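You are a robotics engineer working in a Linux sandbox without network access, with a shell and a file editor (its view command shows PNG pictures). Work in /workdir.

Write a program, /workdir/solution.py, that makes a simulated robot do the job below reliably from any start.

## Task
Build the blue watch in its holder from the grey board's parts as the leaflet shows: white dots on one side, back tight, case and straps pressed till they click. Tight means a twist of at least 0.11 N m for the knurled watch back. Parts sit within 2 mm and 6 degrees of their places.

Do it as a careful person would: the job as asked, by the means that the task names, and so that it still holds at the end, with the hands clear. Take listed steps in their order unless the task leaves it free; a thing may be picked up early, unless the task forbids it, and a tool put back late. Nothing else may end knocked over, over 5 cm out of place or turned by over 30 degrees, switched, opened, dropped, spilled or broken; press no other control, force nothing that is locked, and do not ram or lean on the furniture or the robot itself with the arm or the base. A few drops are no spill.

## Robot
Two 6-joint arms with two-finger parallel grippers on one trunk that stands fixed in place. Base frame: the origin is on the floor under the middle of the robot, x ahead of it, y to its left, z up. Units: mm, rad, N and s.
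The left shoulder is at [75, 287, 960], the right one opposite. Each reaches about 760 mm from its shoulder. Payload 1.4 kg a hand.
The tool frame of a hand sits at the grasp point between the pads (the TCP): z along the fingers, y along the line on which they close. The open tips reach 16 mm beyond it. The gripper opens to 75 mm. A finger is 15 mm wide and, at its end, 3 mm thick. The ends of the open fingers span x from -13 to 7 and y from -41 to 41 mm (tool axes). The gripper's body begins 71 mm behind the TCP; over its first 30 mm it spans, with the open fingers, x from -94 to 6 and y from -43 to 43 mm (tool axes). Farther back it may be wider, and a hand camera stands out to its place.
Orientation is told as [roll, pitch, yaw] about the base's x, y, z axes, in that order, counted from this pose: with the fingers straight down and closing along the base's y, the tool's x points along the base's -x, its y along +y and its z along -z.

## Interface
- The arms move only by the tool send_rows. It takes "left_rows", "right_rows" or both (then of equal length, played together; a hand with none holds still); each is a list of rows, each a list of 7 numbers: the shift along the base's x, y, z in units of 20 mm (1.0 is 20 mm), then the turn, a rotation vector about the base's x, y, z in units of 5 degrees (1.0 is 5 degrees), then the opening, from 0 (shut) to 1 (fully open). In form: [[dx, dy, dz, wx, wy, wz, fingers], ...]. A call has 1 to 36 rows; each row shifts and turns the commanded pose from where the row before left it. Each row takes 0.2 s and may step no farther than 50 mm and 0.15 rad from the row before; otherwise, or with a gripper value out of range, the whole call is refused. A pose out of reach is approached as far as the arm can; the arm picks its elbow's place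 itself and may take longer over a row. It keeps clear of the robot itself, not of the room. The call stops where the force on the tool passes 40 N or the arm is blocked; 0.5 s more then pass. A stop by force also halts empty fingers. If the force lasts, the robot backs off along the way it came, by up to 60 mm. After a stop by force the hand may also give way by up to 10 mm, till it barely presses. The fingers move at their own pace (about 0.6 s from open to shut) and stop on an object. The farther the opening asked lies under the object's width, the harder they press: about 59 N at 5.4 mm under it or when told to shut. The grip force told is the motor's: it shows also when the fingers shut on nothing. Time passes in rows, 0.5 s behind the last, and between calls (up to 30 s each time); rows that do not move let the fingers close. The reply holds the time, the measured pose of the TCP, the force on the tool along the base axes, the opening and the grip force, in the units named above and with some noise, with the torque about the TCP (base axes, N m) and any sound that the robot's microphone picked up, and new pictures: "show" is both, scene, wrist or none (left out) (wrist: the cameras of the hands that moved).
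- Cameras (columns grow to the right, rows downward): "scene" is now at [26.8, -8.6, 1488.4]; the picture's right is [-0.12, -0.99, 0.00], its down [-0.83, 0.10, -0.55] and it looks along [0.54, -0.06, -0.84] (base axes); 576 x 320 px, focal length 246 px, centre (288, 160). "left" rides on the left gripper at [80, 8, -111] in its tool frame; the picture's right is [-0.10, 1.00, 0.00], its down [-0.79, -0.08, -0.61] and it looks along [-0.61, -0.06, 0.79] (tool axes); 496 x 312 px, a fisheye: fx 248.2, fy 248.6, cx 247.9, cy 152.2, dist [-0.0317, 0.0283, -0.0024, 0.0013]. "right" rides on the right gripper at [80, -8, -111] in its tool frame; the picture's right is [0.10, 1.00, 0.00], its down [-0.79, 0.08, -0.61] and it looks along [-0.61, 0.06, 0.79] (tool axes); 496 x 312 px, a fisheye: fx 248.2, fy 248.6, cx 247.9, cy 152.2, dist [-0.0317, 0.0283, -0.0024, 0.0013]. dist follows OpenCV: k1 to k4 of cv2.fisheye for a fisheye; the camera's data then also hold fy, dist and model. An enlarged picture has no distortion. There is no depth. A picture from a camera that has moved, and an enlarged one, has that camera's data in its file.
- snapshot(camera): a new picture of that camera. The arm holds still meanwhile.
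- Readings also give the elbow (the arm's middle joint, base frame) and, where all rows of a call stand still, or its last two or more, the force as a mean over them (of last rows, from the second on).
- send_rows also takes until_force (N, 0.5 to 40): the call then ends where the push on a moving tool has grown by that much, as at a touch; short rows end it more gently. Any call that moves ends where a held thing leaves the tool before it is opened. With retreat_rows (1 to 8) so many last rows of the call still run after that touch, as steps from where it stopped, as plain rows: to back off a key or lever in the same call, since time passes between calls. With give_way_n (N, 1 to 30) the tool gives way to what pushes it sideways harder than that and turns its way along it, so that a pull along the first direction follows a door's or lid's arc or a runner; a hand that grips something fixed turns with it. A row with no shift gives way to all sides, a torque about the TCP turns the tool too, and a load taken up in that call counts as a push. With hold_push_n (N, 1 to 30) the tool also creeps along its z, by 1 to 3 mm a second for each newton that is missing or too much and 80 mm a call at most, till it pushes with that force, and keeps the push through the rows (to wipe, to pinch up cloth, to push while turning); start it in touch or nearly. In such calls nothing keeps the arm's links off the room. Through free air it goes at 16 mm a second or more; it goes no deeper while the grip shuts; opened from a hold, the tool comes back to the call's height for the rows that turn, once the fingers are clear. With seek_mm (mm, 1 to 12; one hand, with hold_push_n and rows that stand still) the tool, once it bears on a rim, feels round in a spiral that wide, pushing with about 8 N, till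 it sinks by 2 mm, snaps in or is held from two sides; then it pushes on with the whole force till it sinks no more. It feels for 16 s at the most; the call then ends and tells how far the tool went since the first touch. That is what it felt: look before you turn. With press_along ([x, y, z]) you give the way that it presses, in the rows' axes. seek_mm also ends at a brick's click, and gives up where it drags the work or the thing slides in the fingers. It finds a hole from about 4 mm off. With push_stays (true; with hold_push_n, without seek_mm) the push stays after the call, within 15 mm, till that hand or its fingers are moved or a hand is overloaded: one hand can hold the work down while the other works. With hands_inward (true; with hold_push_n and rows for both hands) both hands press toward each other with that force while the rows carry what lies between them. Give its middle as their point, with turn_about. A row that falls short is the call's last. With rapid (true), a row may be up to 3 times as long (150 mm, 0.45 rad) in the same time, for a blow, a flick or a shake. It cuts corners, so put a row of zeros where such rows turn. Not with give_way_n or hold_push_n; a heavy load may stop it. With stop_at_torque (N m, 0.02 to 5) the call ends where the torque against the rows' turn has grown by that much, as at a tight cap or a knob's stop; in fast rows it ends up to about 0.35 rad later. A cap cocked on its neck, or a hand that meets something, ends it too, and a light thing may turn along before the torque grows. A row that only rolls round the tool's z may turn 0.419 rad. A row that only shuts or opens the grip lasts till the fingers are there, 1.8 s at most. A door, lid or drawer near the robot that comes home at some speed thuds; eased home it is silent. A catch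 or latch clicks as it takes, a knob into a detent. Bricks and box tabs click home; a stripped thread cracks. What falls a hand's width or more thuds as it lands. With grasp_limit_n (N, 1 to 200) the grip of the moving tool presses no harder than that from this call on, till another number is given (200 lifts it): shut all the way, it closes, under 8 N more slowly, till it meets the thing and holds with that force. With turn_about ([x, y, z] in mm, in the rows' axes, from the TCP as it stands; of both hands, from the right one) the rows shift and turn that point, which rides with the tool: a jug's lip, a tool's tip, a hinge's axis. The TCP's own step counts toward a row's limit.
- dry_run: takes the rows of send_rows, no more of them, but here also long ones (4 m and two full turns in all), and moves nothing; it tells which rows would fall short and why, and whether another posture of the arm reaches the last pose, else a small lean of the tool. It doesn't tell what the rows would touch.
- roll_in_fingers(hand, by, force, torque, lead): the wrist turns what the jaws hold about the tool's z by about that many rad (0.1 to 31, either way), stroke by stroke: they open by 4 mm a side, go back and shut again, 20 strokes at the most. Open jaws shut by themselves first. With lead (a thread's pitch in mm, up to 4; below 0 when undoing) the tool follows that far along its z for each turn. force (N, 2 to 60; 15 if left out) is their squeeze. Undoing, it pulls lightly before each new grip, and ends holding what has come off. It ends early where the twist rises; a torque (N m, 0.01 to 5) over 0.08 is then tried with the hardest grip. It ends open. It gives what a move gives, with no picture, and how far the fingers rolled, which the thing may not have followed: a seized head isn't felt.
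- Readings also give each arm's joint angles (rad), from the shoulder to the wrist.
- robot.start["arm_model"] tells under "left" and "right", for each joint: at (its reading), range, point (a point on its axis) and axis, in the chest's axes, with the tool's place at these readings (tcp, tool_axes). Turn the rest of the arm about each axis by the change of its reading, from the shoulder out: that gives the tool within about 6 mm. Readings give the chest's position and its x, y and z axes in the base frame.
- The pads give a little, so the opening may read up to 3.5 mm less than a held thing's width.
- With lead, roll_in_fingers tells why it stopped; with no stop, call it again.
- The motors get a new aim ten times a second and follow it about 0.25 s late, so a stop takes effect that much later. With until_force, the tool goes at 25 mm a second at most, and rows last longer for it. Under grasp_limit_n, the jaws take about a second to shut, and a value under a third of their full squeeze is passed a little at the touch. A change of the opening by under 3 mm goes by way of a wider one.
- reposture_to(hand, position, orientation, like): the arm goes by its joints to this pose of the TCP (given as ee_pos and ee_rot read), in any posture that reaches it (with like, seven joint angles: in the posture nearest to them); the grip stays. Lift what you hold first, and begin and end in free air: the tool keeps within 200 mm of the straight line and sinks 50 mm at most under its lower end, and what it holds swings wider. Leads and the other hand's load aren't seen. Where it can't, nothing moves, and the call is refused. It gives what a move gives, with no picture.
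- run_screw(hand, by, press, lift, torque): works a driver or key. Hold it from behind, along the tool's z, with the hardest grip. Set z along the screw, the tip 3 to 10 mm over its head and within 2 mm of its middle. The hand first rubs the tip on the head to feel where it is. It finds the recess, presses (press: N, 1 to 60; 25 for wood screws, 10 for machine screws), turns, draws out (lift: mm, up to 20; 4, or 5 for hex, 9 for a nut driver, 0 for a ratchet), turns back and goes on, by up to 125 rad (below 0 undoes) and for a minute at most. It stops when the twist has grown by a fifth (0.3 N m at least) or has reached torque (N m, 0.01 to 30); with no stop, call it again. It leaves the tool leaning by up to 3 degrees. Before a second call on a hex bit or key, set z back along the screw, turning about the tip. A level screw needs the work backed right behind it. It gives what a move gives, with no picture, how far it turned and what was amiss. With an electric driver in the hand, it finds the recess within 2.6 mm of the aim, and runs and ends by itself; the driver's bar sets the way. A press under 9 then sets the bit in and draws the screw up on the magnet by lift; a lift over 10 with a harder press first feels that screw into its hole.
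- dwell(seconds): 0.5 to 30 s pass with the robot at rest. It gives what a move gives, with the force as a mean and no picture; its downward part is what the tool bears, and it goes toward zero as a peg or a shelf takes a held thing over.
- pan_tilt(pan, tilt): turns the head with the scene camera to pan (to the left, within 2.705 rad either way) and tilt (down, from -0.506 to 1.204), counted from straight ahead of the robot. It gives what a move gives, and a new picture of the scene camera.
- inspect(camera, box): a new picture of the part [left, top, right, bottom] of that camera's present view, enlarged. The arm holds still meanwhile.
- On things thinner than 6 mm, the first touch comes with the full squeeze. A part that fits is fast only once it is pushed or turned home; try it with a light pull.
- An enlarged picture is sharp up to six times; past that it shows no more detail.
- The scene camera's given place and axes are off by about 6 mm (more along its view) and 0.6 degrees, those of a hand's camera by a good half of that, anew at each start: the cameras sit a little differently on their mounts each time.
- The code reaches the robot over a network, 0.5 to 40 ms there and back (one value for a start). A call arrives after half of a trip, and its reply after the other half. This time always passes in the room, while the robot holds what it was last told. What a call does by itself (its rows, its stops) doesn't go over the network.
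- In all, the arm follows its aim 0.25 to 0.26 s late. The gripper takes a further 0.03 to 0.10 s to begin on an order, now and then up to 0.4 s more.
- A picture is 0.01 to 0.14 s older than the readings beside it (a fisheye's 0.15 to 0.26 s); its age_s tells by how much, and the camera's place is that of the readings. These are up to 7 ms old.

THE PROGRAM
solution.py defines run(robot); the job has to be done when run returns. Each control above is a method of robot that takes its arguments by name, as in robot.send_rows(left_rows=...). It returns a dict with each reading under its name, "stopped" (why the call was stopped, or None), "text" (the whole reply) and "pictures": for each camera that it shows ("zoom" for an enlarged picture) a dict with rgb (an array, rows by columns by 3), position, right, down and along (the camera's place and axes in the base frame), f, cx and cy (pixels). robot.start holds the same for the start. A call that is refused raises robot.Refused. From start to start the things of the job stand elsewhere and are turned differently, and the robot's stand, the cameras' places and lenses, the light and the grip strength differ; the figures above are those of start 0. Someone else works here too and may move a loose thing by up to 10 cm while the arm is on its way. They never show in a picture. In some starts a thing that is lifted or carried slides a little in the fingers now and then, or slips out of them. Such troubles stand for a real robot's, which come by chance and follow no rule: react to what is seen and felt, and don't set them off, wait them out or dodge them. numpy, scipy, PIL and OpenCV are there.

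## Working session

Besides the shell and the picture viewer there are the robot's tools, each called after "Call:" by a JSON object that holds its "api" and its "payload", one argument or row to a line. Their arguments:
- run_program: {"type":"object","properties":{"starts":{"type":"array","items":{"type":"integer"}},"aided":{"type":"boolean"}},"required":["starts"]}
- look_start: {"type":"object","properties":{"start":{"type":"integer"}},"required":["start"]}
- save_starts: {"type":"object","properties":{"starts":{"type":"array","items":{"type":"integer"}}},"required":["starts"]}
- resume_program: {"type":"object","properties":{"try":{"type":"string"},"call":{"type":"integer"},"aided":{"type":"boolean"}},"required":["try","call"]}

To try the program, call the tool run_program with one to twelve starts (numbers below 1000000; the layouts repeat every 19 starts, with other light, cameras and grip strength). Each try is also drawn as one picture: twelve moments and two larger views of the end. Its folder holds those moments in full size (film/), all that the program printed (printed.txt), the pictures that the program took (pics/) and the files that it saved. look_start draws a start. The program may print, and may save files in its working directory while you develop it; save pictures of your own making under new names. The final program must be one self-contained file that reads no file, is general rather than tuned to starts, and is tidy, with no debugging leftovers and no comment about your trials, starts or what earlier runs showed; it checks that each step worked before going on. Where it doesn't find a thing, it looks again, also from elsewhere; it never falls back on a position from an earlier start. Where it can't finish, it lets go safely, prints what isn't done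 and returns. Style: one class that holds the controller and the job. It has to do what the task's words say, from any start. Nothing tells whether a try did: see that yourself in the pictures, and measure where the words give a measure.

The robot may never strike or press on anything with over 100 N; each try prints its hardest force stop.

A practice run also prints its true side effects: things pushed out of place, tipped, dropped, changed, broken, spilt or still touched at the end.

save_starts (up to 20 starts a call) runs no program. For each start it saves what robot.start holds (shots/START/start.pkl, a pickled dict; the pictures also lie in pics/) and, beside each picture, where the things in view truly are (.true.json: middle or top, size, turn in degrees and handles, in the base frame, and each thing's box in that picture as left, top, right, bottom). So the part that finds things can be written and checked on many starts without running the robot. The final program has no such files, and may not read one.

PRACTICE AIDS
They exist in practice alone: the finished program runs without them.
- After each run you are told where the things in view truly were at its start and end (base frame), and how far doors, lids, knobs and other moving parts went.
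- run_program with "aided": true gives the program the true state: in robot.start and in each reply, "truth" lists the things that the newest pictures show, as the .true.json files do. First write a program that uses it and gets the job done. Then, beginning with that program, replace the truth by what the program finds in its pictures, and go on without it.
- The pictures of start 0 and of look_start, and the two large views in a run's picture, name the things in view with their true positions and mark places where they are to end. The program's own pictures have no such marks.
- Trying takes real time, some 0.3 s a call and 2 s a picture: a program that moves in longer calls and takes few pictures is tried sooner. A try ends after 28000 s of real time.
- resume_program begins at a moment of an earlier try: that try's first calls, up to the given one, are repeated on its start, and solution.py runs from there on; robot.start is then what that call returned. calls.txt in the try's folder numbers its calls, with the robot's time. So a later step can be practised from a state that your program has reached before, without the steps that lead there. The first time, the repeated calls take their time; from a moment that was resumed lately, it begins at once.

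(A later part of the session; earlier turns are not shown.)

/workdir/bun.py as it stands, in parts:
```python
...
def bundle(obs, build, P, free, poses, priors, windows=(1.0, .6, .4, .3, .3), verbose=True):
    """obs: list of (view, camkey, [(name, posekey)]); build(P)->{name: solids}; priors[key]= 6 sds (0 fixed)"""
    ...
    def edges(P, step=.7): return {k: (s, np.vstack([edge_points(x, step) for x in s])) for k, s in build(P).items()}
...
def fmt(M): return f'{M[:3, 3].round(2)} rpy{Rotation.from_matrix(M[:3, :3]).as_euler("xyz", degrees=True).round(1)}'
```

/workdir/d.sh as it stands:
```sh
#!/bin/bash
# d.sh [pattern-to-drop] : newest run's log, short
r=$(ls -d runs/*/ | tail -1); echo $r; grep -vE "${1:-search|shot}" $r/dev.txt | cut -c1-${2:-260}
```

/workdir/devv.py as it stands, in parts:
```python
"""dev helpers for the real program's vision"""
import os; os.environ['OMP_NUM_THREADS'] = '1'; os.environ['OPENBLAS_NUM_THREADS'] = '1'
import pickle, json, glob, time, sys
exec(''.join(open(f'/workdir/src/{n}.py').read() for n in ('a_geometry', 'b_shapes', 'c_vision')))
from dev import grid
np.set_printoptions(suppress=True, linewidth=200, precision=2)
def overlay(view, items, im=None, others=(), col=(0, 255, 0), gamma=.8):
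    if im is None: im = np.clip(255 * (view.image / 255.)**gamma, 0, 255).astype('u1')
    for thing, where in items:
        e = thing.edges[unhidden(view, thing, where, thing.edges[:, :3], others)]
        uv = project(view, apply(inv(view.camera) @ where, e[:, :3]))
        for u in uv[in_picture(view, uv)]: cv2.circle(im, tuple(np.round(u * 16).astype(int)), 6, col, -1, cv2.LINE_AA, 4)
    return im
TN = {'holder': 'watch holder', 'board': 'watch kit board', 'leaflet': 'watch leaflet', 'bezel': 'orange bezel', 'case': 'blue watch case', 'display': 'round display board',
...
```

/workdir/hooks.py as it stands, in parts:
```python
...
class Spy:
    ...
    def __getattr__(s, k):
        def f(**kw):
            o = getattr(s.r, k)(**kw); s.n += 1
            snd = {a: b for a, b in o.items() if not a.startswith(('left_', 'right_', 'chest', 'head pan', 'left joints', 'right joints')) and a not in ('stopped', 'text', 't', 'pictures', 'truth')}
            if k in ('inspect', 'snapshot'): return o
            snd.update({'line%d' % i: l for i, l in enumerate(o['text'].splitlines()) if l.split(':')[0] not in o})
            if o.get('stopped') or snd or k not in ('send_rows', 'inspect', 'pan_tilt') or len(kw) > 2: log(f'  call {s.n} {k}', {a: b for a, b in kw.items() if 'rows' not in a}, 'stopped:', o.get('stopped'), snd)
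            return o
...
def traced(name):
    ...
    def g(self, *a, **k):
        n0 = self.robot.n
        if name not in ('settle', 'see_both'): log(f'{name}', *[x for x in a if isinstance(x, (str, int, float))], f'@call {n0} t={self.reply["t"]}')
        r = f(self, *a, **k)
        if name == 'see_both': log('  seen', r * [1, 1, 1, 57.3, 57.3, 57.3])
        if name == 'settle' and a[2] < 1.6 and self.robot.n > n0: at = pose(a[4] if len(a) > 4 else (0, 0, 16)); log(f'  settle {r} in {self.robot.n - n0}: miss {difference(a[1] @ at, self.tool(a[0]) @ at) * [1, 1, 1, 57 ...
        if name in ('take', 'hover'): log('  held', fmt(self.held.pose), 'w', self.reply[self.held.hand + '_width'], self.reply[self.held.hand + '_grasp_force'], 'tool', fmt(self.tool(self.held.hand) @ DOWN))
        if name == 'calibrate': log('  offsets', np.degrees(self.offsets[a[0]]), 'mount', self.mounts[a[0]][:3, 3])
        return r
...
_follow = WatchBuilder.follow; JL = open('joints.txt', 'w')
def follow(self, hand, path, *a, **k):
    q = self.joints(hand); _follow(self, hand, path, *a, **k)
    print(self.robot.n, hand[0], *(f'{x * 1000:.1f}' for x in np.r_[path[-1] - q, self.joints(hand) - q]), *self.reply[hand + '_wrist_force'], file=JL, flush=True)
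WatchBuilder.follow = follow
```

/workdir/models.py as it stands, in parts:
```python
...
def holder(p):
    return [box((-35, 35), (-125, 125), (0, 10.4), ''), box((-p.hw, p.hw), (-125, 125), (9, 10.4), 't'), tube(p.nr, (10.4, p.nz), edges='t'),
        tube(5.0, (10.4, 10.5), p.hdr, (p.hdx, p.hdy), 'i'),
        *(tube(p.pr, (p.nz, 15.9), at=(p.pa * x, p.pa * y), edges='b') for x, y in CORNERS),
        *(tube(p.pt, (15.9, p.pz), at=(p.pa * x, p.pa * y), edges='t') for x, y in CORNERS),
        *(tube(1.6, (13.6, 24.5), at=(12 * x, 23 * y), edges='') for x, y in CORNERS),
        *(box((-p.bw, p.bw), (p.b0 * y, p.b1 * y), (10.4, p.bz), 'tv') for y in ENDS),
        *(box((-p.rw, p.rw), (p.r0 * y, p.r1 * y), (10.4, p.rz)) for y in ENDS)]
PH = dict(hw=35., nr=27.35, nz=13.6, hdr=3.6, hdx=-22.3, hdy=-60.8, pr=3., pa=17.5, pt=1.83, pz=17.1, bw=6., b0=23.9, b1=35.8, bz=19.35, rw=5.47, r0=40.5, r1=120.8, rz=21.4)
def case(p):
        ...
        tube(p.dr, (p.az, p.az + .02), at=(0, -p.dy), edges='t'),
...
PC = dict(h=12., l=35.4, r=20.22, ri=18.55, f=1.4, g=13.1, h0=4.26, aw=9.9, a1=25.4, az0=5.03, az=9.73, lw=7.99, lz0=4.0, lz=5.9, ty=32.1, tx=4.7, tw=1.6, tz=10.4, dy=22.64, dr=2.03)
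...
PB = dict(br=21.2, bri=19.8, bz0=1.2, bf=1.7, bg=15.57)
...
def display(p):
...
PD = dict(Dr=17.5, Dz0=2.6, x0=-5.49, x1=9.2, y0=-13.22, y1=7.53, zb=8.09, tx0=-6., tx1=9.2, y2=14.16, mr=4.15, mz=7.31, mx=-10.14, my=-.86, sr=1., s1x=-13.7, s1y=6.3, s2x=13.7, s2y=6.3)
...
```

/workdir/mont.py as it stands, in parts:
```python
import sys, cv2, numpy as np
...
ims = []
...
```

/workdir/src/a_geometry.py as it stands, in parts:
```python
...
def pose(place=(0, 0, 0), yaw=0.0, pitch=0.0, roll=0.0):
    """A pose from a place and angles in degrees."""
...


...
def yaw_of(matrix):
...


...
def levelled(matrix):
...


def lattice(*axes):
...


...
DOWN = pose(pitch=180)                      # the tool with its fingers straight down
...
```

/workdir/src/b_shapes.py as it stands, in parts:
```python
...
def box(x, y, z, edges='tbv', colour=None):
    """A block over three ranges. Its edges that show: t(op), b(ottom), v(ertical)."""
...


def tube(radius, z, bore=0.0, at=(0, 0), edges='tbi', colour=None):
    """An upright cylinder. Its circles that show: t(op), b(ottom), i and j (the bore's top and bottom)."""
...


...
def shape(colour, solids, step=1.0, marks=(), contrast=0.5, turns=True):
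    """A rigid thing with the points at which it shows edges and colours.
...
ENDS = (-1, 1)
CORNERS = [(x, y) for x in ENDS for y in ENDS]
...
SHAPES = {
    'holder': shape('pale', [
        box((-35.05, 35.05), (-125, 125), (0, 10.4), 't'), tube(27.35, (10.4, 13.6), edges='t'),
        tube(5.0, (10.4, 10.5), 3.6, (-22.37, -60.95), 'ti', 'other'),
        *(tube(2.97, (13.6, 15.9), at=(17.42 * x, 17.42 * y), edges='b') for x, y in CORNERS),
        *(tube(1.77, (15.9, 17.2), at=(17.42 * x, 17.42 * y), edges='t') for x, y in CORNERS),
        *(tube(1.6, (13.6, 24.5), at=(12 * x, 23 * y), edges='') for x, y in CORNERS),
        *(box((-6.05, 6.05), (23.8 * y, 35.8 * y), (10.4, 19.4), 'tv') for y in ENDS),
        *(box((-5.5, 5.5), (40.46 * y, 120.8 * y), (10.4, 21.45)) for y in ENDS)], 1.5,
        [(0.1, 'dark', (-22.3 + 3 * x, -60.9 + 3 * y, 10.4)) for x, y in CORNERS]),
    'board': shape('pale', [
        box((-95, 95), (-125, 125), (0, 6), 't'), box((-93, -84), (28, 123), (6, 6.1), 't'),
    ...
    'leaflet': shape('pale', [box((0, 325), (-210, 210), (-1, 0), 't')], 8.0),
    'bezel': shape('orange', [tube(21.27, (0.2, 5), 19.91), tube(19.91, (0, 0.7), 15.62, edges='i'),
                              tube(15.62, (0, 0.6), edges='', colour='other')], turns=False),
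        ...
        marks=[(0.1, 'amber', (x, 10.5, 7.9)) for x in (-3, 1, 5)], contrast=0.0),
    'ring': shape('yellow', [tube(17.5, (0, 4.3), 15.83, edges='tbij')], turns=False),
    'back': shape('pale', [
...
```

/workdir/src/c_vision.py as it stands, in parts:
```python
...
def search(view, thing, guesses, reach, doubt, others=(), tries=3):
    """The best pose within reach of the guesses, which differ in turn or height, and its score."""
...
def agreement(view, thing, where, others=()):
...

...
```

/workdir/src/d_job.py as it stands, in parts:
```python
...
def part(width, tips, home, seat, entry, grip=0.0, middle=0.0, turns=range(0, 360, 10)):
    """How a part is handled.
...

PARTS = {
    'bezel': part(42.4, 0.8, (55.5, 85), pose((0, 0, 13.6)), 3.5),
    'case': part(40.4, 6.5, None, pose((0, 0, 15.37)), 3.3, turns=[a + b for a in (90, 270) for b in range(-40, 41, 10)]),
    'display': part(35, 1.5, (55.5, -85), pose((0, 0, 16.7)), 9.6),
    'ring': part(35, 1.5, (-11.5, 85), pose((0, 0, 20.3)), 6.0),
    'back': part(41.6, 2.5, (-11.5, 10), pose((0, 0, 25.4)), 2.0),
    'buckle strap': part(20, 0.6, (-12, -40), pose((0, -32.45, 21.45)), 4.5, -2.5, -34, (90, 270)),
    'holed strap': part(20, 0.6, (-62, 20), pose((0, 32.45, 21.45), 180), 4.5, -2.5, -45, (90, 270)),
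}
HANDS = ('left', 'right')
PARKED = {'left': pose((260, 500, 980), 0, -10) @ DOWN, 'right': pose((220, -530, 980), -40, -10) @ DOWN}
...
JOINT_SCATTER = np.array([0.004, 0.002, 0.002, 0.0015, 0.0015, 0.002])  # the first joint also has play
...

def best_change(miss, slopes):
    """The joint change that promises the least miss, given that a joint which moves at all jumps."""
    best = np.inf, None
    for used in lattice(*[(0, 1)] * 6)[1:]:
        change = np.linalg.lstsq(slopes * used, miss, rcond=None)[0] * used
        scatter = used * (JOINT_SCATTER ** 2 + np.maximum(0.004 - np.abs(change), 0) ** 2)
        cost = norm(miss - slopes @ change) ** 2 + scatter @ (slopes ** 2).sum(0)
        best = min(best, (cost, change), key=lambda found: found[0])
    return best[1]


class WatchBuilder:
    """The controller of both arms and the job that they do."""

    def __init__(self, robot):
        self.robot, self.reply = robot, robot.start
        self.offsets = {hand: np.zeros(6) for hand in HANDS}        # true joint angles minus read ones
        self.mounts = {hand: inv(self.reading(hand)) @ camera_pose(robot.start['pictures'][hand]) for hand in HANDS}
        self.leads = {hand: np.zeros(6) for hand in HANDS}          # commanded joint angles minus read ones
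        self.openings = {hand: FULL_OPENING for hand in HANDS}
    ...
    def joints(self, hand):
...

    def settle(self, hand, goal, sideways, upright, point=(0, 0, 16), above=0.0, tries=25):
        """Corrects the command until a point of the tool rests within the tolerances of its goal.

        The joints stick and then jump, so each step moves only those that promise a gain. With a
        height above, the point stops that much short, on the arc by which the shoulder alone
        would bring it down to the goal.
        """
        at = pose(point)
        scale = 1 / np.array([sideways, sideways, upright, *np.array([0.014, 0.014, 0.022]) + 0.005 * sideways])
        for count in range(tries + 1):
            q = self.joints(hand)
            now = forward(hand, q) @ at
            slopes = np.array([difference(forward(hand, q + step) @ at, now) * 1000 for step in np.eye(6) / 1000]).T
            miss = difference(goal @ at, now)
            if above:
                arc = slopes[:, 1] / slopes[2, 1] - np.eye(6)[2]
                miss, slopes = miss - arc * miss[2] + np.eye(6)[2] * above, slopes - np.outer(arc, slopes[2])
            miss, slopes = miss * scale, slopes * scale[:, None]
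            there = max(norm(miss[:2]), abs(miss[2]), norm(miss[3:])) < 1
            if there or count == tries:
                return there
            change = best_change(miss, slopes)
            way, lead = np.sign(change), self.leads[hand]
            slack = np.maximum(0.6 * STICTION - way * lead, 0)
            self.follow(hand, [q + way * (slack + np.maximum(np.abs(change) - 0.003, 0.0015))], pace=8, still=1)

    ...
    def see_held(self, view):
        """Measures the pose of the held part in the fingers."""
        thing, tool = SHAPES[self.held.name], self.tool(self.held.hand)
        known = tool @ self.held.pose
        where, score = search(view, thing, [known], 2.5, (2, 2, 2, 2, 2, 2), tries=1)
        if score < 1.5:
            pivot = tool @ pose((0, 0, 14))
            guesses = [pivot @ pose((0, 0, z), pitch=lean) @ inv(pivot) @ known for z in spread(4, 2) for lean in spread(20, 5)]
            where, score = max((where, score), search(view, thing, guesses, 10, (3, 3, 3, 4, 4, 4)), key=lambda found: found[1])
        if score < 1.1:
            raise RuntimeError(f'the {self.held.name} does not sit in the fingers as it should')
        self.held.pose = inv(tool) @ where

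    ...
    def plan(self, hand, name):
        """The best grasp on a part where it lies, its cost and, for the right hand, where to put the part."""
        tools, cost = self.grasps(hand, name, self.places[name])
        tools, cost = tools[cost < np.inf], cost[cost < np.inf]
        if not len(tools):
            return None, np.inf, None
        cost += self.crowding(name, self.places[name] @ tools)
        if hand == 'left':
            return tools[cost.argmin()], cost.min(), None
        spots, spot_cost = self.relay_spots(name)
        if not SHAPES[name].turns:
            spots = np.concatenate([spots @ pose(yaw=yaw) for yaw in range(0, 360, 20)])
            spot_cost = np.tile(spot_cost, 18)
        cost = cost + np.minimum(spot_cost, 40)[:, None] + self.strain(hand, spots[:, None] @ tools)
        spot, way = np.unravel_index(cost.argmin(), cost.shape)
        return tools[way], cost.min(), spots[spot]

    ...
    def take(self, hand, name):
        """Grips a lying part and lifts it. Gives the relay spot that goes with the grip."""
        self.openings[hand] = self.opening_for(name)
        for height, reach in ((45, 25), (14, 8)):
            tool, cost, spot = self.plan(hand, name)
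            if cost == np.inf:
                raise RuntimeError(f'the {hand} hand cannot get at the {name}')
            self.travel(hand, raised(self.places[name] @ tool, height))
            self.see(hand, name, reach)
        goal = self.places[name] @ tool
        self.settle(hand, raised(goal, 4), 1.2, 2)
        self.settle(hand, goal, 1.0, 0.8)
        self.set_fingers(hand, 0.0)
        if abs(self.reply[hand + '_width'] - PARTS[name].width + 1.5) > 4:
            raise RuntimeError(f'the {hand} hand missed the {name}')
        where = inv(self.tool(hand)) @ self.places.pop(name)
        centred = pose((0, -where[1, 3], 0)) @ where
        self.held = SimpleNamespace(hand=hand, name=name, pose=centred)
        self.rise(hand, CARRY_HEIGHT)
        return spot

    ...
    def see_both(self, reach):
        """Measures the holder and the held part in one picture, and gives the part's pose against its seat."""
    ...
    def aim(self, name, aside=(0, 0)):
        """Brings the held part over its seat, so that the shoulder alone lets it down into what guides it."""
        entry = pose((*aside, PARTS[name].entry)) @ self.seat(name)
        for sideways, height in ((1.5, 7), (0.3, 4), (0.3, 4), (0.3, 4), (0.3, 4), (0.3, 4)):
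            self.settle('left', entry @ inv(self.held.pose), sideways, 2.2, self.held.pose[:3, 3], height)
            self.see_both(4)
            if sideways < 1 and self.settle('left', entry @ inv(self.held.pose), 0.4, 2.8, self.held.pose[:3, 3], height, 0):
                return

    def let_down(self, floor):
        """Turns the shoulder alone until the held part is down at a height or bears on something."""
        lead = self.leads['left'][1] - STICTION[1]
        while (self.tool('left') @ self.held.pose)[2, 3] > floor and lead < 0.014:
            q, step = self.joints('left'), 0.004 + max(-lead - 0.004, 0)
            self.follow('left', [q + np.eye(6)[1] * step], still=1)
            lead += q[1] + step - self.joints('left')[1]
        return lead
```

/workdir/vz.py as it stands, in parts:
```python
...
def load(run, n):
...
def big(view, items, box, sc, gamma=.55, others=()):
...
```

```bash
cd /workdir && ./d.sh 'search holder' 150
```

```text
runs/024_start2/
   [1] search display n=1 r=2.5 score 1.55 [412.34 157.69 819.8 ] rpy[ 0.3  1.5 -0.2] moved [0.04 0.1  0.52] 0.2s
  seen [ 1.79  0.31 23.24  0.3   1.49 -0.2 ]
aim display @call 335 t=459.6
  settle True in 1: miss [-2.05  0.42 -5.55  0.91  0.59 -0.02]
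   [2] search display n=1 r=2.5 score 1.55 [411.91 158.42 812.47] rpy[-0.9 -1.3  0.4] moved [0.17 0.24 0.52] 0.3s
  seen [ 1.36  1.04 15.91 -0.94 -1.31  0.32]
  settle False in 25: miss [-1.49  0.62 -3.85  1.54  1.    0.82]
   [3] search display n=1 r=2.5 score 1.59 [412.74 156.95 810.68] rpy[-1.9 -0.7 -0.8] moved [-0.04 -0.01  0.09] 0.2s
  seen [ 2.18 -0.42 14.12 -1.87 -0.73 -0.87]
  settle False in 25: miss [-1.81  0.78 -4.03  1.75  0.76 -0.96]
   [4] search display n=1 r=2.5 score 1.56 [412.25 156.74 810.04] rpy[-1.8 -1.1  1.1] moved [ 0.02  0.01 -0.07] 0.3s
  seen [ 1.69 -0.63 13.48 -1.74 -1.13  1.06]
  settle False in 25: miss [-0.7  -0.09 -4.54  1.67  0.78 -0.71]
   [5] search display n=1 r=2.5 score 1.59 [410.83 158.18 810.63] rpy[-1.7 -1.1  1.2] moved [ 0.05 -0.    0.1 ] 0.2s
  seen [ 0.28  0.81 14.07 -1.66 -1.08  1.12]
  settle False in 25: miss [-1.83  0.43 -3.85  2.07  1.39  0.54]
   [6] search display n=1 r=2.5 score 1.60 [412.74 156.4  810.32] rpy[-2.7 -1.1 -0.8] moved [0.01 0.01 0.17] 0.2s
  seen [ 2.18 -0.97 13.76 -2.69 -1.1  -0.89]
  settle False in 25: miss [-1.52  0.75 -3.92  2.3   1.13 -1.  ]
   [7] search display n=1 r=2.5 score 1.62 [412.26 157.09 810.04] rpy[-1.8 -1.2  1.2] moved [-0.04  0.03 -0.19] 0.2s
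  seen [ 1.7  -0.28 13.48 -1.75 -1.22  1.16]
down [ 1.73  0.26 12.68 -1.64 -1.01  1.16] 0.015736625077301454 6
   [8] search display n=1 r=2.5 score 1.51 [412.23 157.12 809.67] rpy[-1.5 -0.9  1.2] moved [-0.01 -0.03 -0.12] 0.1s
  seen [ 1.67 -0.25 13.11 -1.45 -0.94  1.17]
let_go @call 476 t=595.2
  moved in release [ 0.69 -0.1   0.99 -0.11 -0.2  -0.  ]
   [9] shot display released
   [10] shot display
   [11] shot display
   [12] shot display
   [13] shot display
   [14] shot display
take left ring @call 499 t=625.0
   [15] search ring n=5 r=25 score 1.52 [435.17 -45.62 796.86] rpy[0.  0.2 0.3] moved [-9.49 -8.16  3.45] 0.7s
   [16] search ring n=1 r=8 score 1.28 [435.4  -46.11 796.89] rpy[0.  0.4 0.3] moved [ 0.23 -0.48  0.02] 0.4s
  settle True in 2: miss [-0.39 -1.    1.73 -0.1  -0.16  0.18]
  settle True in 8: miss [-0.42  0.21 -0.51  0.22 -0.09 -0.04]
  held [ 0.46  0.   19.51] rpy[-179.8    0.2   29.9] w 33.5 51.1 tool [435.18 -46.69 837.5 ] rpy[   0.1   -0.3 -149.8]
CHECKPOINT ring held call 518
  call 519 send_rows {'show': 'none'} stopped: None {'left hand out of reach, approached as far as the arm can': 'row 10 (row 10: joint 6 at its end (
  call 520 send_rows {'show': 'none'} stopped: None {'left hand out of reach, approached as far as the arm can': 'row 2 (row 2: joint 6 at its end (1 
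  call 521 send_rows {'show': 'none'} stopped: None {'left hand out of reach, approached as far as the arm can': 'row 2 (row 2: joint 6 at its end (1 
  call 522 send_rows {'show': 'none'} stopped: None {'left hand out of reach, approached as far as the arm can': 'row 2 (row 2: joint 6 at its end (1 
  call 523 send_rows {'show': 'none'} stopped: None {'left hand out of reach, approached as far as the arm can': 'row 2 (row 2: joint 6 at its end (1 
  call 524 send_rows {'show': 'none'} stopped: None {'left hand out of reach, approached as far as the arm can': 'row 1 (row 1: joint 6 at its end (1 
  call 525 send_rows {'show': 'none'} stopped: None {'left hand out of reach, approached as far as the arm can': 'row 1 (row 1: joint 6 at its end (1 
  call 526 send_rows {'show': 'none'} stopped: None {'left hand out of reach, approached as far as the arm can': 'row 1 (row 1: joint 6 at its end (1 
  call 527 send_rows {'show': 'none'} stopped: None {'left hand out of reach, approached as far as the arm can': 'row 1 (row 1: joint 6 at its end (1 
  call 528 send_rows {'show': 'none'} stopped: None {'left hand out of reach, approached as far as the arm can': 'row 1 (row 1: joint 6 at its end (1 
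  call 529 send_rows {'show': 'none'} stopped: None {'left hand out of reach, approached as far as the arm can': 'row 1 (row 1: joint 6 at its end (1 
  call 530 send_rows {'show': 'none'} stopped: None {'left hand out of reach, approached as far as the arm can': 'row 1 (row 1: joint 6 at its end (1 
  call 531 send_rows {'show': 'none'} stopped: None {'left hand out of reach, approached as far as the arm can': 'row 1 (row 1: joint 6 at its end (1 
  call 532 send_rows {'show': 'none'} stopped: None {'left hand out of reach, approached as far as the arm can': 'row 1 (row 1: joint 6 at its end (1 
  call 533 send_rows {'show': 'none'} stopped: None {'left hand out of reach, approached as far as the arm can': 'row 1 (row 1: joint 6 at its end (1 
  call 534 send_rows {'show': 'none'} stopped: None {'left hand out of reach, approached as far as the arm can': 'row 1 (row 1: joint 6 at its end (1 
  call 535 send_rows {'show': 'none'} stopped: None {'left hand out of reach, approached as far as the arm can': 'row 1 (row 1: joint 6 at its end (1 
  call 536 send_rows {'show': 'none'} stopped: None {'left hand out of reach, approached as far as the arm can': 'row 1 (row 1: joint 6 at its end (1 
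  call 537 send_rows {'show': 'none'} stopped: None {'left hand out of reach, approached as far as the arm can': 'row 1 (row 1: joint 6 at its end (1 
  call 538 send_rows {'show': 'none'} stopped: None {'left hand out of reach, approached as far as the arm can': 'row 1 (row 1: joint 6 at its end (1 
  call 539 send_rows {'show': 'none'} stopped: None {'left hand out of reach, approached as far as the arm can': 'row 1 (row 1: joint 6 at its end (1 
  call 540 send_rows {'show': 'none'} stopped: None {'left hand out of reach, approached as far as the arm can': 'row 1 (row 1: joint 6 at its end (1 
  call 541 send_rows {'show': 'none'} stopped: None {'left hand out of reach, approached as far as the arm can': 'row 1 (row 1: joint 6 at its end (1 
  call 542 send_rows {'show': 'none'} stopped: None {'left hand out of reach, approached as far as the arm can': 'row 1 (row 1: joint 6 at its end (1 
  call 543 send_rows {'show': 'none'} stopped: None {'left hand out of reach, approached as far as the arm can': 'row 1 (row 1: joint 6 at its end (1 
  call 544 send_rows {'show': 'none'} stopped: None {'left hand out of reach, approached as far as the arm can': 'row 1 (row 1: joint 6 at its end (1 
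   [17] search ring n=1 r=2.5 score 0.85 [406.76 150.2  822.59] rpy[ 1.3 -0.1  2.1] moved [-0.06 -0.02  1.71] 0.2s
   [17] search ring n=45 r=10 score 0.85 [406.86 150.25 822.78] rpy[ 1.5 -0.3  2.1] moved [0.05 0.03 1.9 ] 3.4s
```

```bash
cd /workdir && awk '$1>=455 && $1<=478' runs/024_start2/joints.txt | cut -d' ' -f1,3-17; python3 mont.py /tmp/m.png 4 0.8 runs/024_start2/v/00[89].jpg runs/024_start2/v/01[024567].jpg
```

```text
455 0.0 0.0 0.0 0.0 0.0 4.4 -0.2 0.2 -0.8 2.5 0.0 3.2 -0.8 1.1 0.2
456 0.0 0.0 0.0 0.0 0.0 -10.3 1.8 -1.2 1.7 -3.5 -1.1 -3.8 1.4 -0.3 0.2
457 0.0 0.0 0.0 5.1 -9.1 -19.2 -1.2 0.4 0.0 0.5 -2.0 -15.8 0.0 -0.2 0.1
458 0.0 0.0 0.0 0.0 0.0 18.4 0.5 -0.3 0.4 -0.1 -0.0 4.5 1.2 -0.4 0.3
459 0.0 0.0 0.0 0.0 0.0 5.7 0.4 0.2 -0.3 0.1 0.0 2.6 0.6 -1.3 0.2
460 0.0 0.0 0.0 0.0 0.0 5.4 1.9 0.5 -1.1 2.7 -2.1 5.1 -1.4 -0.7 -0.4
461 0.0 0.0 0.0 0.0 -3.2 -11.2 -3.7 -1.5 2.2 -2.9 2.2 2.7 0.6 0.1 -0.1
462 0.0 0.0 0.0 0.0 11.1 -2.4 1.4 -0.2 0.3 -0.0 -0.1 -1.4 -0.3 -0.6 0.1
463 0.0 0.0 0.0 0.0 0.0 -2.2 -0.3 2.8 -3.1 2.3 0.0 0.3 -1.4 -0.4 0.2
464 0.0 0.0 0.0 0.0 0.0 -1.5 -1.2 -0.1 0.1 0.0 2.1 -2.8 -1.2 0.4 -0.2
465 0.0 0.0 0.0 0.0 0.0 8.2 0.2 -0.2 0.3 -0.1 -0.0 1.8 -0.6 0.6 0.3
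466 0.0 0.0 0.0 0.0 0.0 -7.2 0.3 0.1 -0.2 0.1 -0.0 -0.3 -1.3 -0.1 0.1
468 0.0 6.3 0.0 0.0 0.0 0.0 0.6 -1.5 2.8 -3.3 -0.0 -0.6 0.3 -0.9 0.4
469 0.0 4.0 0.0 0.0 0.0 0.0 0.5 0.1 0.7 -0.8 0.0 0.5 0.2 0.4 1.1
470 0.0 4.0 0.0 0.0 0.0 0.0 0.0 0.4 0.3 -0.7 0.0 0.0 -0.2 -0.6 1.9
471 0.0 4.0 0.0 0.0 0.0 0.0 -1.3 5.6 -8.5 9.8 0.0 0.3 -0.5 0.1 2.1
472 0.0 4.0 0.0 0.0 0.0 0.0 0.2 0.0 0.4 -0.4 -0.0 -0.2 -0.1 0.4 1.7
473 0.0 4.0 0.0 0.0 0.0 0.0 1.3 -0.4 1.0 -1.6 -0.1 -1.3 0.3 0.5 4.0
475 0.0 -25.3 -28.2 53.5 -0.0 -0.0 -1.3 -0.2 -13.0 50.2 0.0 1.3 0.4 1.2 -0.2
476 0.0 -23.7 0.0 0.0 0.0 0.0 0.3 -11.2 -0.8 0.0 0.0 -0.3 -0.5 -0.4 -1.2
```

View /tmp/m.png

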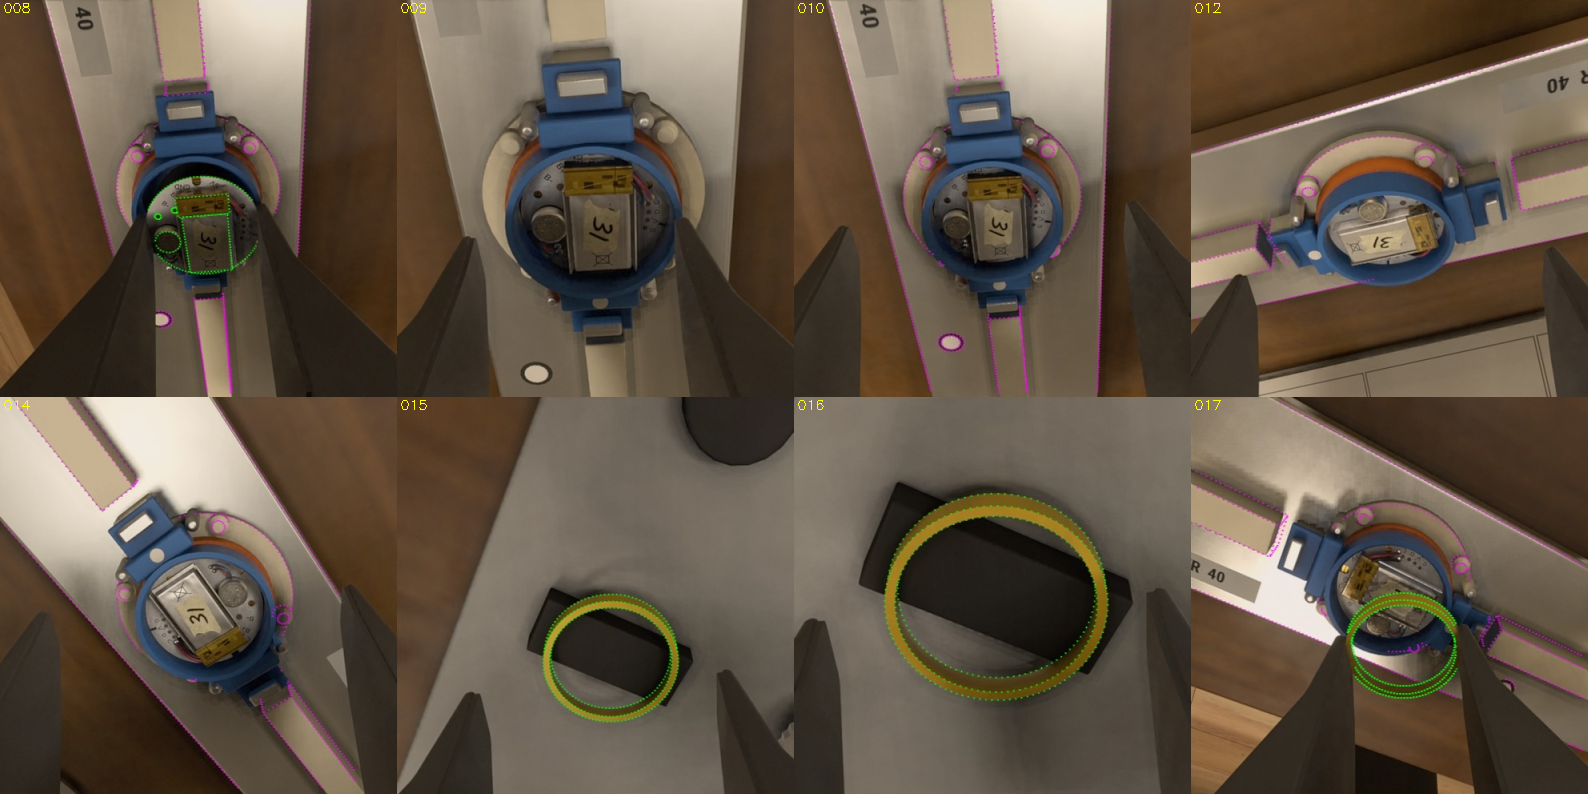

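```bash
cd /workdir
cat > t1.py <<'EOF'
from models import *
P={**PH,**PC,**PD}
def build(P): p=SimpleNamespace(**P); return dict(holder=holder(p),case=case(p),display=display(p))
obs=[];poses={'H':np.eye(4),'C':pose((0,0,15.37)),'D':pose((0,0,18.5))};pri={'H':[0]*6}
def add(run,n,items):
    v,rec=load(run,n); r=[r for r in rec if r['name']=='holder'][-1]; k=f'c{run[:3]}_{n}'; poses[k]=inv(r['where'])@r['camera']; obs.append((v,k,items)); return rec,r
for n in range(10,15): add('024_start2',n,[('holder','H'),('case','C'),('display','D')])
for v,k,_ in obs:
    v.camera=poses[k]; w,s=search(v,SHAPES['display'],[pose((0,0,z)) for z in range(15,23)],3,(2,2,2,2,2,2),[(SHAPES['case'],poses['C'])]); print(f'{s:.2f}',fmt(w))
poses['D']=w
bundle(obs,build,P,[],poses,pri,windows=(1.5,1,.6)); print(fmt(poses['D']),fmt(poses['C']))
for run,n,name in [('023_start2',n,'display') for n in (8,9,10,11,12)]:
    v,rec=load(run,n); k=f'{run[:3]}_{n}'; poses['c'+k]=rec[-1]['camera']; pri['c'+k]=[0]*6; poses['o'+k]=levelled(rec[-1]['where']); pri['o'+k]=[9,9,9,.3,.3,9]; obs.append((v,'c'+k,[(name,'o'+k)]))
T=bundle(obs,build,P,[k for k in PD if k not in ('Dz0',)],poses,pri,windows=(.8,.6,.4,.3,.3))
for k in ('C','D'): print(k,fmt(poses[k]))
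ims=[big(v,[(T[a],poses[b]) for a,b in items[1:]],box,3) for (v,k,items),box in zip([obs[2],obs[4]],[(130,150,370,380),(140,140,380,370)])]
cv2.imwrite('/tmp/m.png', np.hstack(ims)[:, :, ::-1])
EOF
time python3 t1.py
```

```text
1.69 [ 0.68  2.42 20.15] rpy[ 1.5 -0.5 -1.1]
1.85 [ 0.45  3.07 18.6 ] rpy[ 1.5  0.1 -1.3]
2.00 [-0.38  0.47 17.13] rpy[-0.7 -0.4 -1.9]
1.56 [ 0.55  0.71 16.49] rpy[ 1.1 -1.  -0.5]
1.93 [ 0.21  0.23 17.19] rpy[-0.3 -0.3 -1.2]
rms 0.27 inl 0.453 
[ 0.28  0.46 16.74] rpy[-0.2 -0.6 -1.2] [-0.06  0.43 15.36] rpy[ 0.1 -0.1 -0.1]
rms 0.256 inl 0.475 Dr=17.73(3) x0=-5.53(3) x1=8.01(4) y0=-13.25(5) y1=7.51(4) zb=8.25(6) tx0=-6.44(6) tx1=8.68(6) y2=13.87(6) mr=3.85(3) mz=8.05(10) mx=-10.90(4) my=-0.96(7) sr=0.91(2) s1x=-13.16(5) s1y=5.73(6) s2x=-7.76(5) s2y=7.41(5) qr=0.52(2) qx=12.62(4) qy=1.85(6) qd=2.20(3)
C [-0.06  0.44 15.35] rpy[ 0.  -0.1 -0.1]
D [ 0.32  0.33 16.36] rpy[ 0.3 -0.1 -1.5]
real	0m20.183s
user	0m18.726s
sys	0m0.790s
```

View /tmp/m.png

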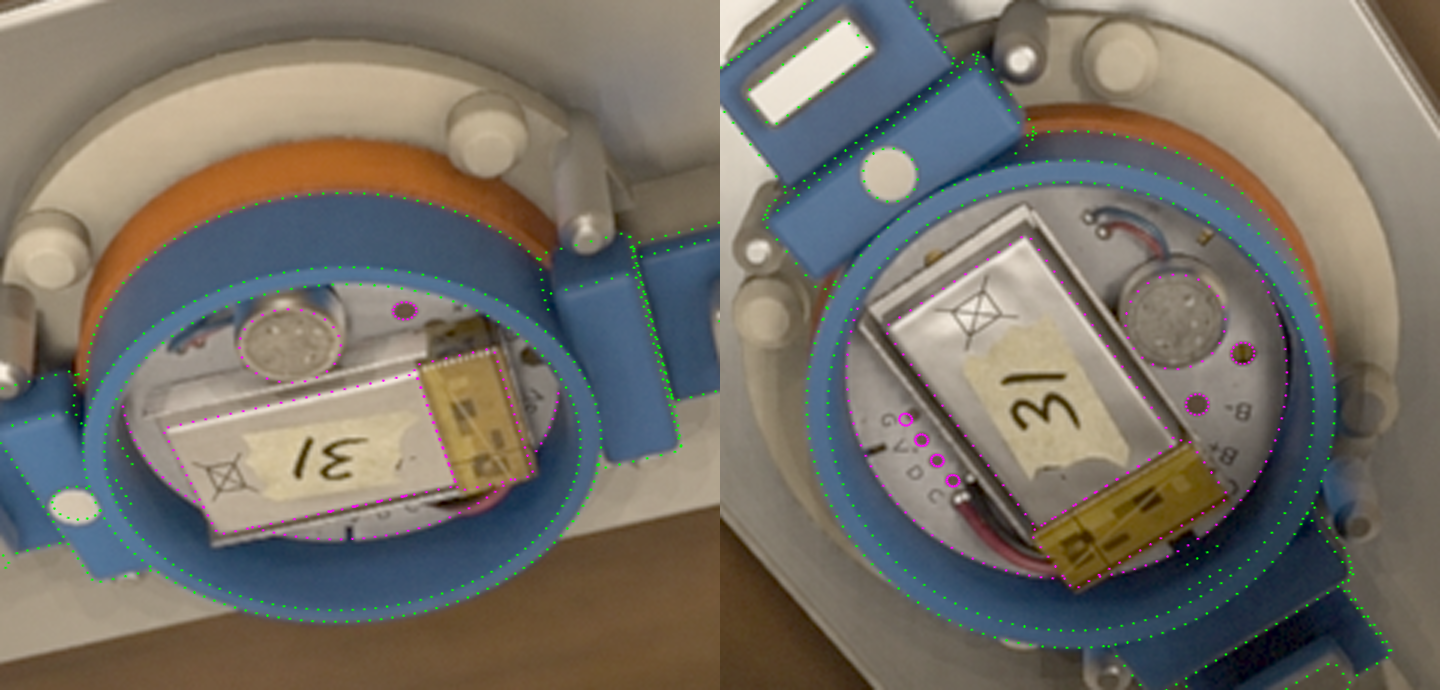

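```bash
cd /workdir && cat >> models.py <<'EOF'
PD.update(Dr=17.73, x0=-5.53, x1=8.01, y0=-13.25, y1=7.51, zb=8.25, tx0=-6.44, tx1=8.68, y2=13.87, mr=3.85, mz=8.05, mx=-10.9, my=-.96, sr=.91, s1x=-13.16, s1y=5.73, s2x=-7.76, s2y=7.41, qr=.52, qx=12.62, qy=1.85, qd=2.2)
for D in (PH, PC, PD, PB):
    for k in D: D[k] = round(D[k] / 1.012, 2)
EOF
sed -i 's/box((-35, 35), (-125, 125), (0, 10.4), ..), box((-p.hw, p.hw), (-125, 125), (9, 10.4), .t.), tube(p.nr, (10.4, p.nz)/box((-p.hw, p.hw), (-p.hl, p.hl), (0, 10.3), "t"), tube(p.nr, (10.3, p.nz)/; s/(10.4, 10.5)/(10.3, 10.4)/; s/15\.9/15.7/g; s/(13.6, 24.5), at=(12 \* x, 23 \* y)/(13.4, 24.2), at=(11.9 * x, 22.7 * y)/; s/(10.4, p\./(10.3, p./g; s/PH = dict(hw=35.,/PH = dict(hw=35., hl=125.,/' models.py; python3 -c "
from models import *
print(PH,PC,PD,PB,sep='\n')"; python3 vz.py 024_start2 17 170 210 380 400 3.4
```

```text
{'hw': 34.63, 'hl': 123.52, 'nr': 27.03, 'nz': 13.44, 'hdr': 3.56, 'hdx': -22.1, 'hdy': -60.26, 'pr': 2.93, 'pa': 17.21, 'pt': 1.75, 'pz': 17.03, 'bw': 5.98, 'b0': 23.49, 'b1': 35.38, 'bz': 19.17, 'rw': 5.43, 'r0': 39.98, 'r1': 119.37, 'rz': 21.2}
{'h': 11.86, 'l': 35.38, 'r': 20.17, 'ri': 18.57, 'f': 1.32, 'g': 13.09, 'h0': 4.19, 'aw': 9.92, 'a1': 25.39, 'az0': 5.23, 'az': 9.54, 'lw': 7.95, 'lz0': 4.45, 'lz': 5.97, 'ty': 32.07, 'tx': 4.6, 'tw': 1.51, 'tz': 10.43, 'dy': 22.62, 'dr': 2.01}
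{'Dr': 17.52, 'Dz0': 2.57, 'x0': -5.46, 'x1': 7.92, 'y0': -13.09, 'y1': 7.42, 'zb': 8.15, 'tx0': -6.36, 'tx1': 8.58, 'y2': 13.71, 'mr': 3.8, 'mz': 7.95, 'mx': -10.77, 'my': -0.95, 'sr': 0.9, 's1x': -13.0, 's1y': 5.66, 's2x': -7.67, 's2y': 7.32, 'qr': 0.51, 'qx': 12.47, 'qy': 1.83, 'qd': 2.17}
{'br': 20.95, 'bri': 19.57, 'bz0': 1.19, 'bf': 1.68, 'bg': 15.39}
```

View /tmp/m.png

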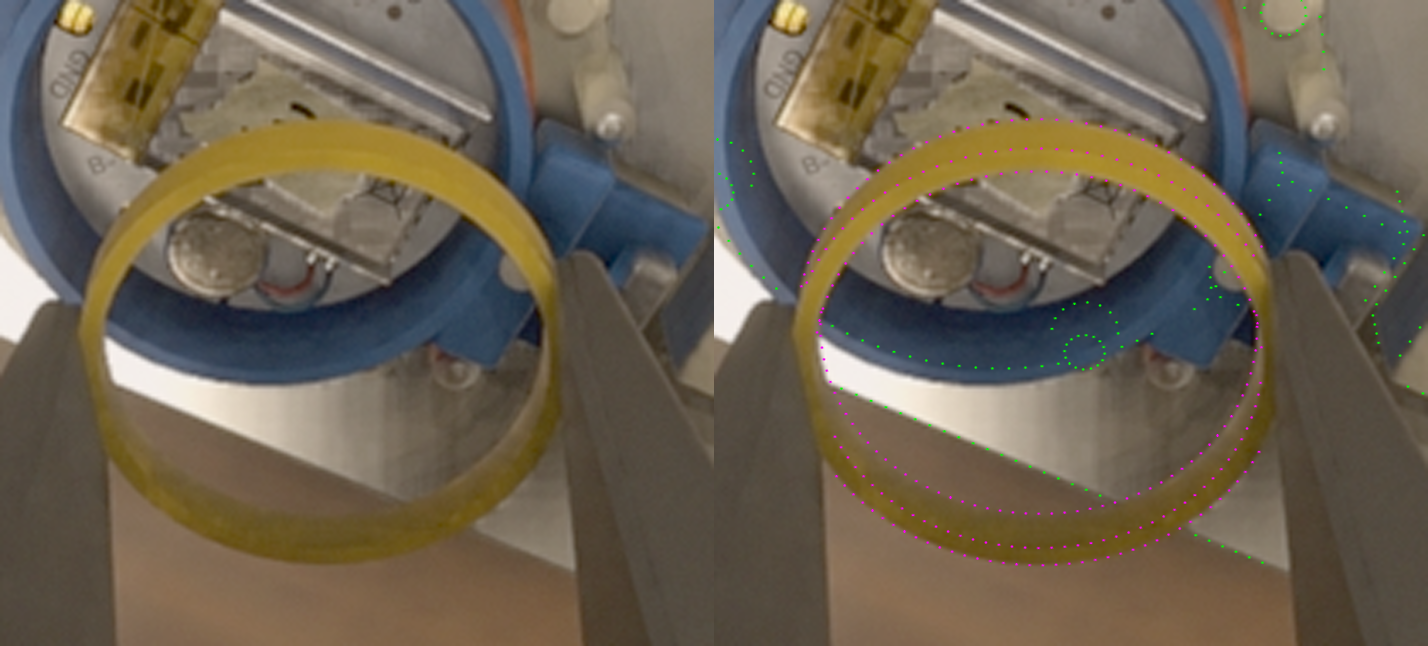

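```bash
cd /workdir && python3 - <<'EOF'
from vz import *
for n,pts in ((17,[(270,252),(270,257),(265,372),(215,345),(250,390)]),(16,[(250,130),(250,142),(250,375)])):
    v,rec=load('024_start2',n)
    for x,y in pts: r,g,b=v.smooth[y,x]; print(n,v.smooth[y,x],g/r,(g-b)/(g+b+5))
    th=SHAPES['ring']; w=rec[-1]['where']
    for i,pa in enumerate([[]]+[[p] for p in th.paints]): print(agreement(v,SimpleNamespace(solids=th.solids,edges=th.edges if i==0 else th.edges[:0],paints=pa),w))
EOF
python3 - <<'EOF'
p='/workdir/src/b_shapes.py'; s=open(p).read()
a=s.index("    'holder': shape("); b=s.index("    'board': shape(")
s=s[:a]+'''    'holder': shape('pale', [
        box((-34.63, 34.63), (-124, 124), (0, 10.3), 't'), tube(27.03, (10.3, 13.44), edges='t'),
        tube(4.94, (10.3, 10.4), 3.56, (-22.1, -60.25), 'ti', 'other'),
        *(tube(2.93, (13.44, 15.7), at=(17.21 * x, 17.21 * y), edges='b') for x, y in CORNERS),
        *(tube(1.75, (15.7, 17.03), at=(17.21 * x, 17.21 * y), edges='t') for x, y in CORNERS),
        *(tube(1.6, (13.44, 24.2), at=(11.9 * x, 22.7 * y), edges='') for x, y in CORNERS),
        *(box((-5.98, 5.98), (23.5 * y, 35.38 * y), (10.3, 19.17), 'tv') for y in ENDS),
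        *(box((-5.43, 5.43), (40 * y, 119.4 * y), (10.3, 21.2)) for y in ENDS)], 1.5,
        [(0.1, 'dark', (-22.1 + 3 * x, -60.25 + 3 * y, 10.3)) for x, y in CORNERS]),
'''+s[b:]
a=s.index("    'bezel': shape("); b=s.index("    'ring': shape(")
s=s[:a]+'''    'bezel': shape('orange', [tube(21.02, (0.2, 4.94), 19.67), tube(19.67, (0, 0.7), 15.43, edges='i'),
                              tube(15.43, (0, 0.6), edges='', colour='other')], turns=False),
    'case': shape('blue', [
        tube(20.17, (4.19, 11.86), 18.57), tube(19.4, (0, 4.19), 18.57, edges=''),
        tube(18.57, (0, 1.32), 13.09, edges='i'), tube(13.09, (0, 1.22), edges='', colour='other'),
        tube(2.01, (9.54, 9.56), at=(0, -22.62), edges='t', colour='other'),
        *(box((-9.92, 9.92), (19.3 * y, 25.39 * y), (5.23, 9.54)) for y in ENDS),
        *(box((-7.95, 7.95), (25.39 * y, 35.38 * y), (4.45, 5.97)) for y in ENDS),
        *(box((-4.6, 4.6), (30.56 * y, 33.58 * y), (5.97, 10.43), 't', 'other') for y in ENDS)],
        marks=[(0.15, 'pale', (0, -22.62, 9.6)), (-0.15, 'pale', (0, 22.62, 9.6))]),
    'display': shape('pale', [
        tube(17.52, (2.3, 3.3), edges='t'), tube(16, (0, 2.3), edges=''),
        box((-5.46, 7.92), (-13.09, 7.42), (3.3, 7.89), 't'), box((-6.36, 8.58), (7.42, 13.71), (3.3, 7.89), 't', 'other'),
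        tube(3.8, (3.3, 7.69), at=(-10.77, -0.95), edges='t', colour='other'),
        *(tube(0.9, (3.3, 3.32), at=pad, edges='t', colour='other') for pad in ((-13, 5.66), (-7.67, 7.32)))],
        marks=[(0.1, 'amber', (x, 10.5, 7.9)) for x in (-3, 1, 5)], contrast=0.0),
'''+s[b:]
open(p,'w').write(s)
p='/workdir/src/d_job.py'; s=open(p).read()
a=s.index("PARTS = {"); b=s.index("HANDS =")
s=s[:a]+'''PARTS = {
    'bezel': part(42, 1.0, (55.5, 85), pose((0, 0, 13.44)), 3.5),
    'case': part(40.3, 6.5, None, pose((0, 0, 15.18)), 3.2, turns=[a + b for a in (90, 270) for b in range(-40, 41, 10)]),
    'display': part(35, 1.5, (55.5, -85), pose((0, 0, 16.43)), 9.6),
    'ring': part(35, 1.5, (-11.5, 85), pose((0, 0, 19.73)), 6.5),
    'back': part(41.6, 2.5, (-11.5, 10), pose((0, 0, 25.1)), 2.0),
    'buckle strap': part(20, 0.8, (-12, -40), pose((0, -32.07, 21.2)), 4.4, -2.5, -34, (90, 270)),
    'holed strap': part(20, 0.8, (-62, 20), pose((0, 32.07, 21.2), 180), 4.4, -2.5, -45, (90, 270)),
}
'''+s[b:]
a=s.index("def best_change"); b=s.index("class WatchBuilder")
s=s[:a]+'''def best_change(miss, slopes):
    """The joint change that takes a miss under 1 most surely, given that a joint which moves at all jumps."""
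    best = np.inf, None
    for used in lattice(*[(0, 1)] * 6)[1:]:
        change = np.linalg.lstsq(slopes * used, miss, rcond=None)[0] * used
        scatter = used * (JOINT_SCATTER ** 2 + np.maximum(0.004 - np.abs(change), 0) ** 2)
        left = norm(miss - slopes @ change)
        best = min(best, (left ** 2 + scatter @ (slopes ** 2).sum(0) + 1000 * (left > 0.9), change), key=lambda found: found[0])
    return best[1]


'''+s[b:]
s=s.replace("def settle(self, hand, goal, sideways, upright, point=(0, 0, 16), above=0.0, tries=25):","def settle(self, hand, goal, sideways, upright, degrees=1.5, point=(0, 0, 16), above=0.0, tries=25):")
s=s.replace("*np.array([0.014, 0.014, 0.022]) + 0.005 * sideways])","*[np.radians(degrees)] * 3])")
a=s.index("        for sideways, height in ((1.5, 7)"); b=s.index("    def let_down")
s=s[:a]+'''        for sideways, upright, degrees in ((1.3, 1.5, 0.8), *[(0.3, 2.5, 2.2)] * 5):
            self.settle('left', entry @ inv(self.held.pose), sideways, upright, degrees, self.held.pose[:3, 3], 4.5)
            self.see_both(4)
            if self.settle('left', entry @ inv(self.held.pose), 0.4, 3, 2.5, self.held.pose[:3, 3], 4.5, 0):
                return

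'''+s[b:]
s=s.replace('''        if not SHAPES[name].turns:
            self.held.pose = self.held.pose @ pose(yaw=yaw_of(inv(self.held.pose) @ DOWN) + 90)
''','')
s=s.replace('''        centred = pose((0, -where[1, 3], 0)) @ where
''','''        centred = pose((0, -where[1, 3], 0)) @ where
        if hand == 'left' and not SHAPES[name].turns:
            centred = centred @ pose(yaw=yaw_of(inv(centred) @ DOWN) + 90)
''')
s=s.replace('''        if score < 1.1:
            raise RuntimeError(f'the {self.held.name} does not''','''        if score < 0.8:
            raise RuntimeError(f'the {self.held.name} does not''').replace("        if score < 1.5:\n            pivot","        if score < 1.3:\n            pivot")
open(p,'w').write(s)
p='/workdir/hooks.py'; s=open(p).read()
s=s.replace("a[4] if len(a) > 4","a[5] if len(a) > 5")
s=s.replace("q = self.joints(hand); _follow(self, hand, path, *a, **k)","q = self.joints(hand); r0 = np.delete(self.reply[hand + '_joint angles'], 2); _follow(self, hand, path, *a, **k); r1 = np.delete(self.reply[hand + '_joint angles'], 2)")
s=s.replace("self.joints(hand) - q]), *self.reply","(r1 - r0) * ([-1, 1, 1, 1, 1, 1] if hand == 'left' else [1, 1, 1, 1, -1, -1])]), *self.reply").replace("*self.reply[hand + '_wrist_force'], file","*self.reply[hand + '_wrist_force'], *self.reply[hand + '_ee_pos'], file")
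s=s.replace("if o.get('stopped') or snd or","snd = {a[:40]: str(b)[:90] for a, b in snd.items()}\n            if o.get('stopped') or snd or")
open(p,'w').write(s)
EOF
```

```text
17 [111.14  75.97  10.96] 0.6835553 0.707095
17 [118.26  83.33  11.72] 0.70461994 0.7156669
17 [49.78 33.54  5.83] 0.6736834 0.6243726
17 [60.52 43.15 17.93] 0.7130316 0.3815585
17 [78.49 52.57 32.27] 0.66975045 0.22596209
0.730475664138794
0.1556835025548935
-0.032251667231321335
16 [96.36 69.37 13.71] 0.7199399 0.6320095
16 [147.38 105.6   20.04] 0.7165218 0.6549819
16 [84.63 57.88  7.01] 0.68394697 0.7277919
0.9737398624420166
0.3109603524208069
-0.0015234961174428463
```

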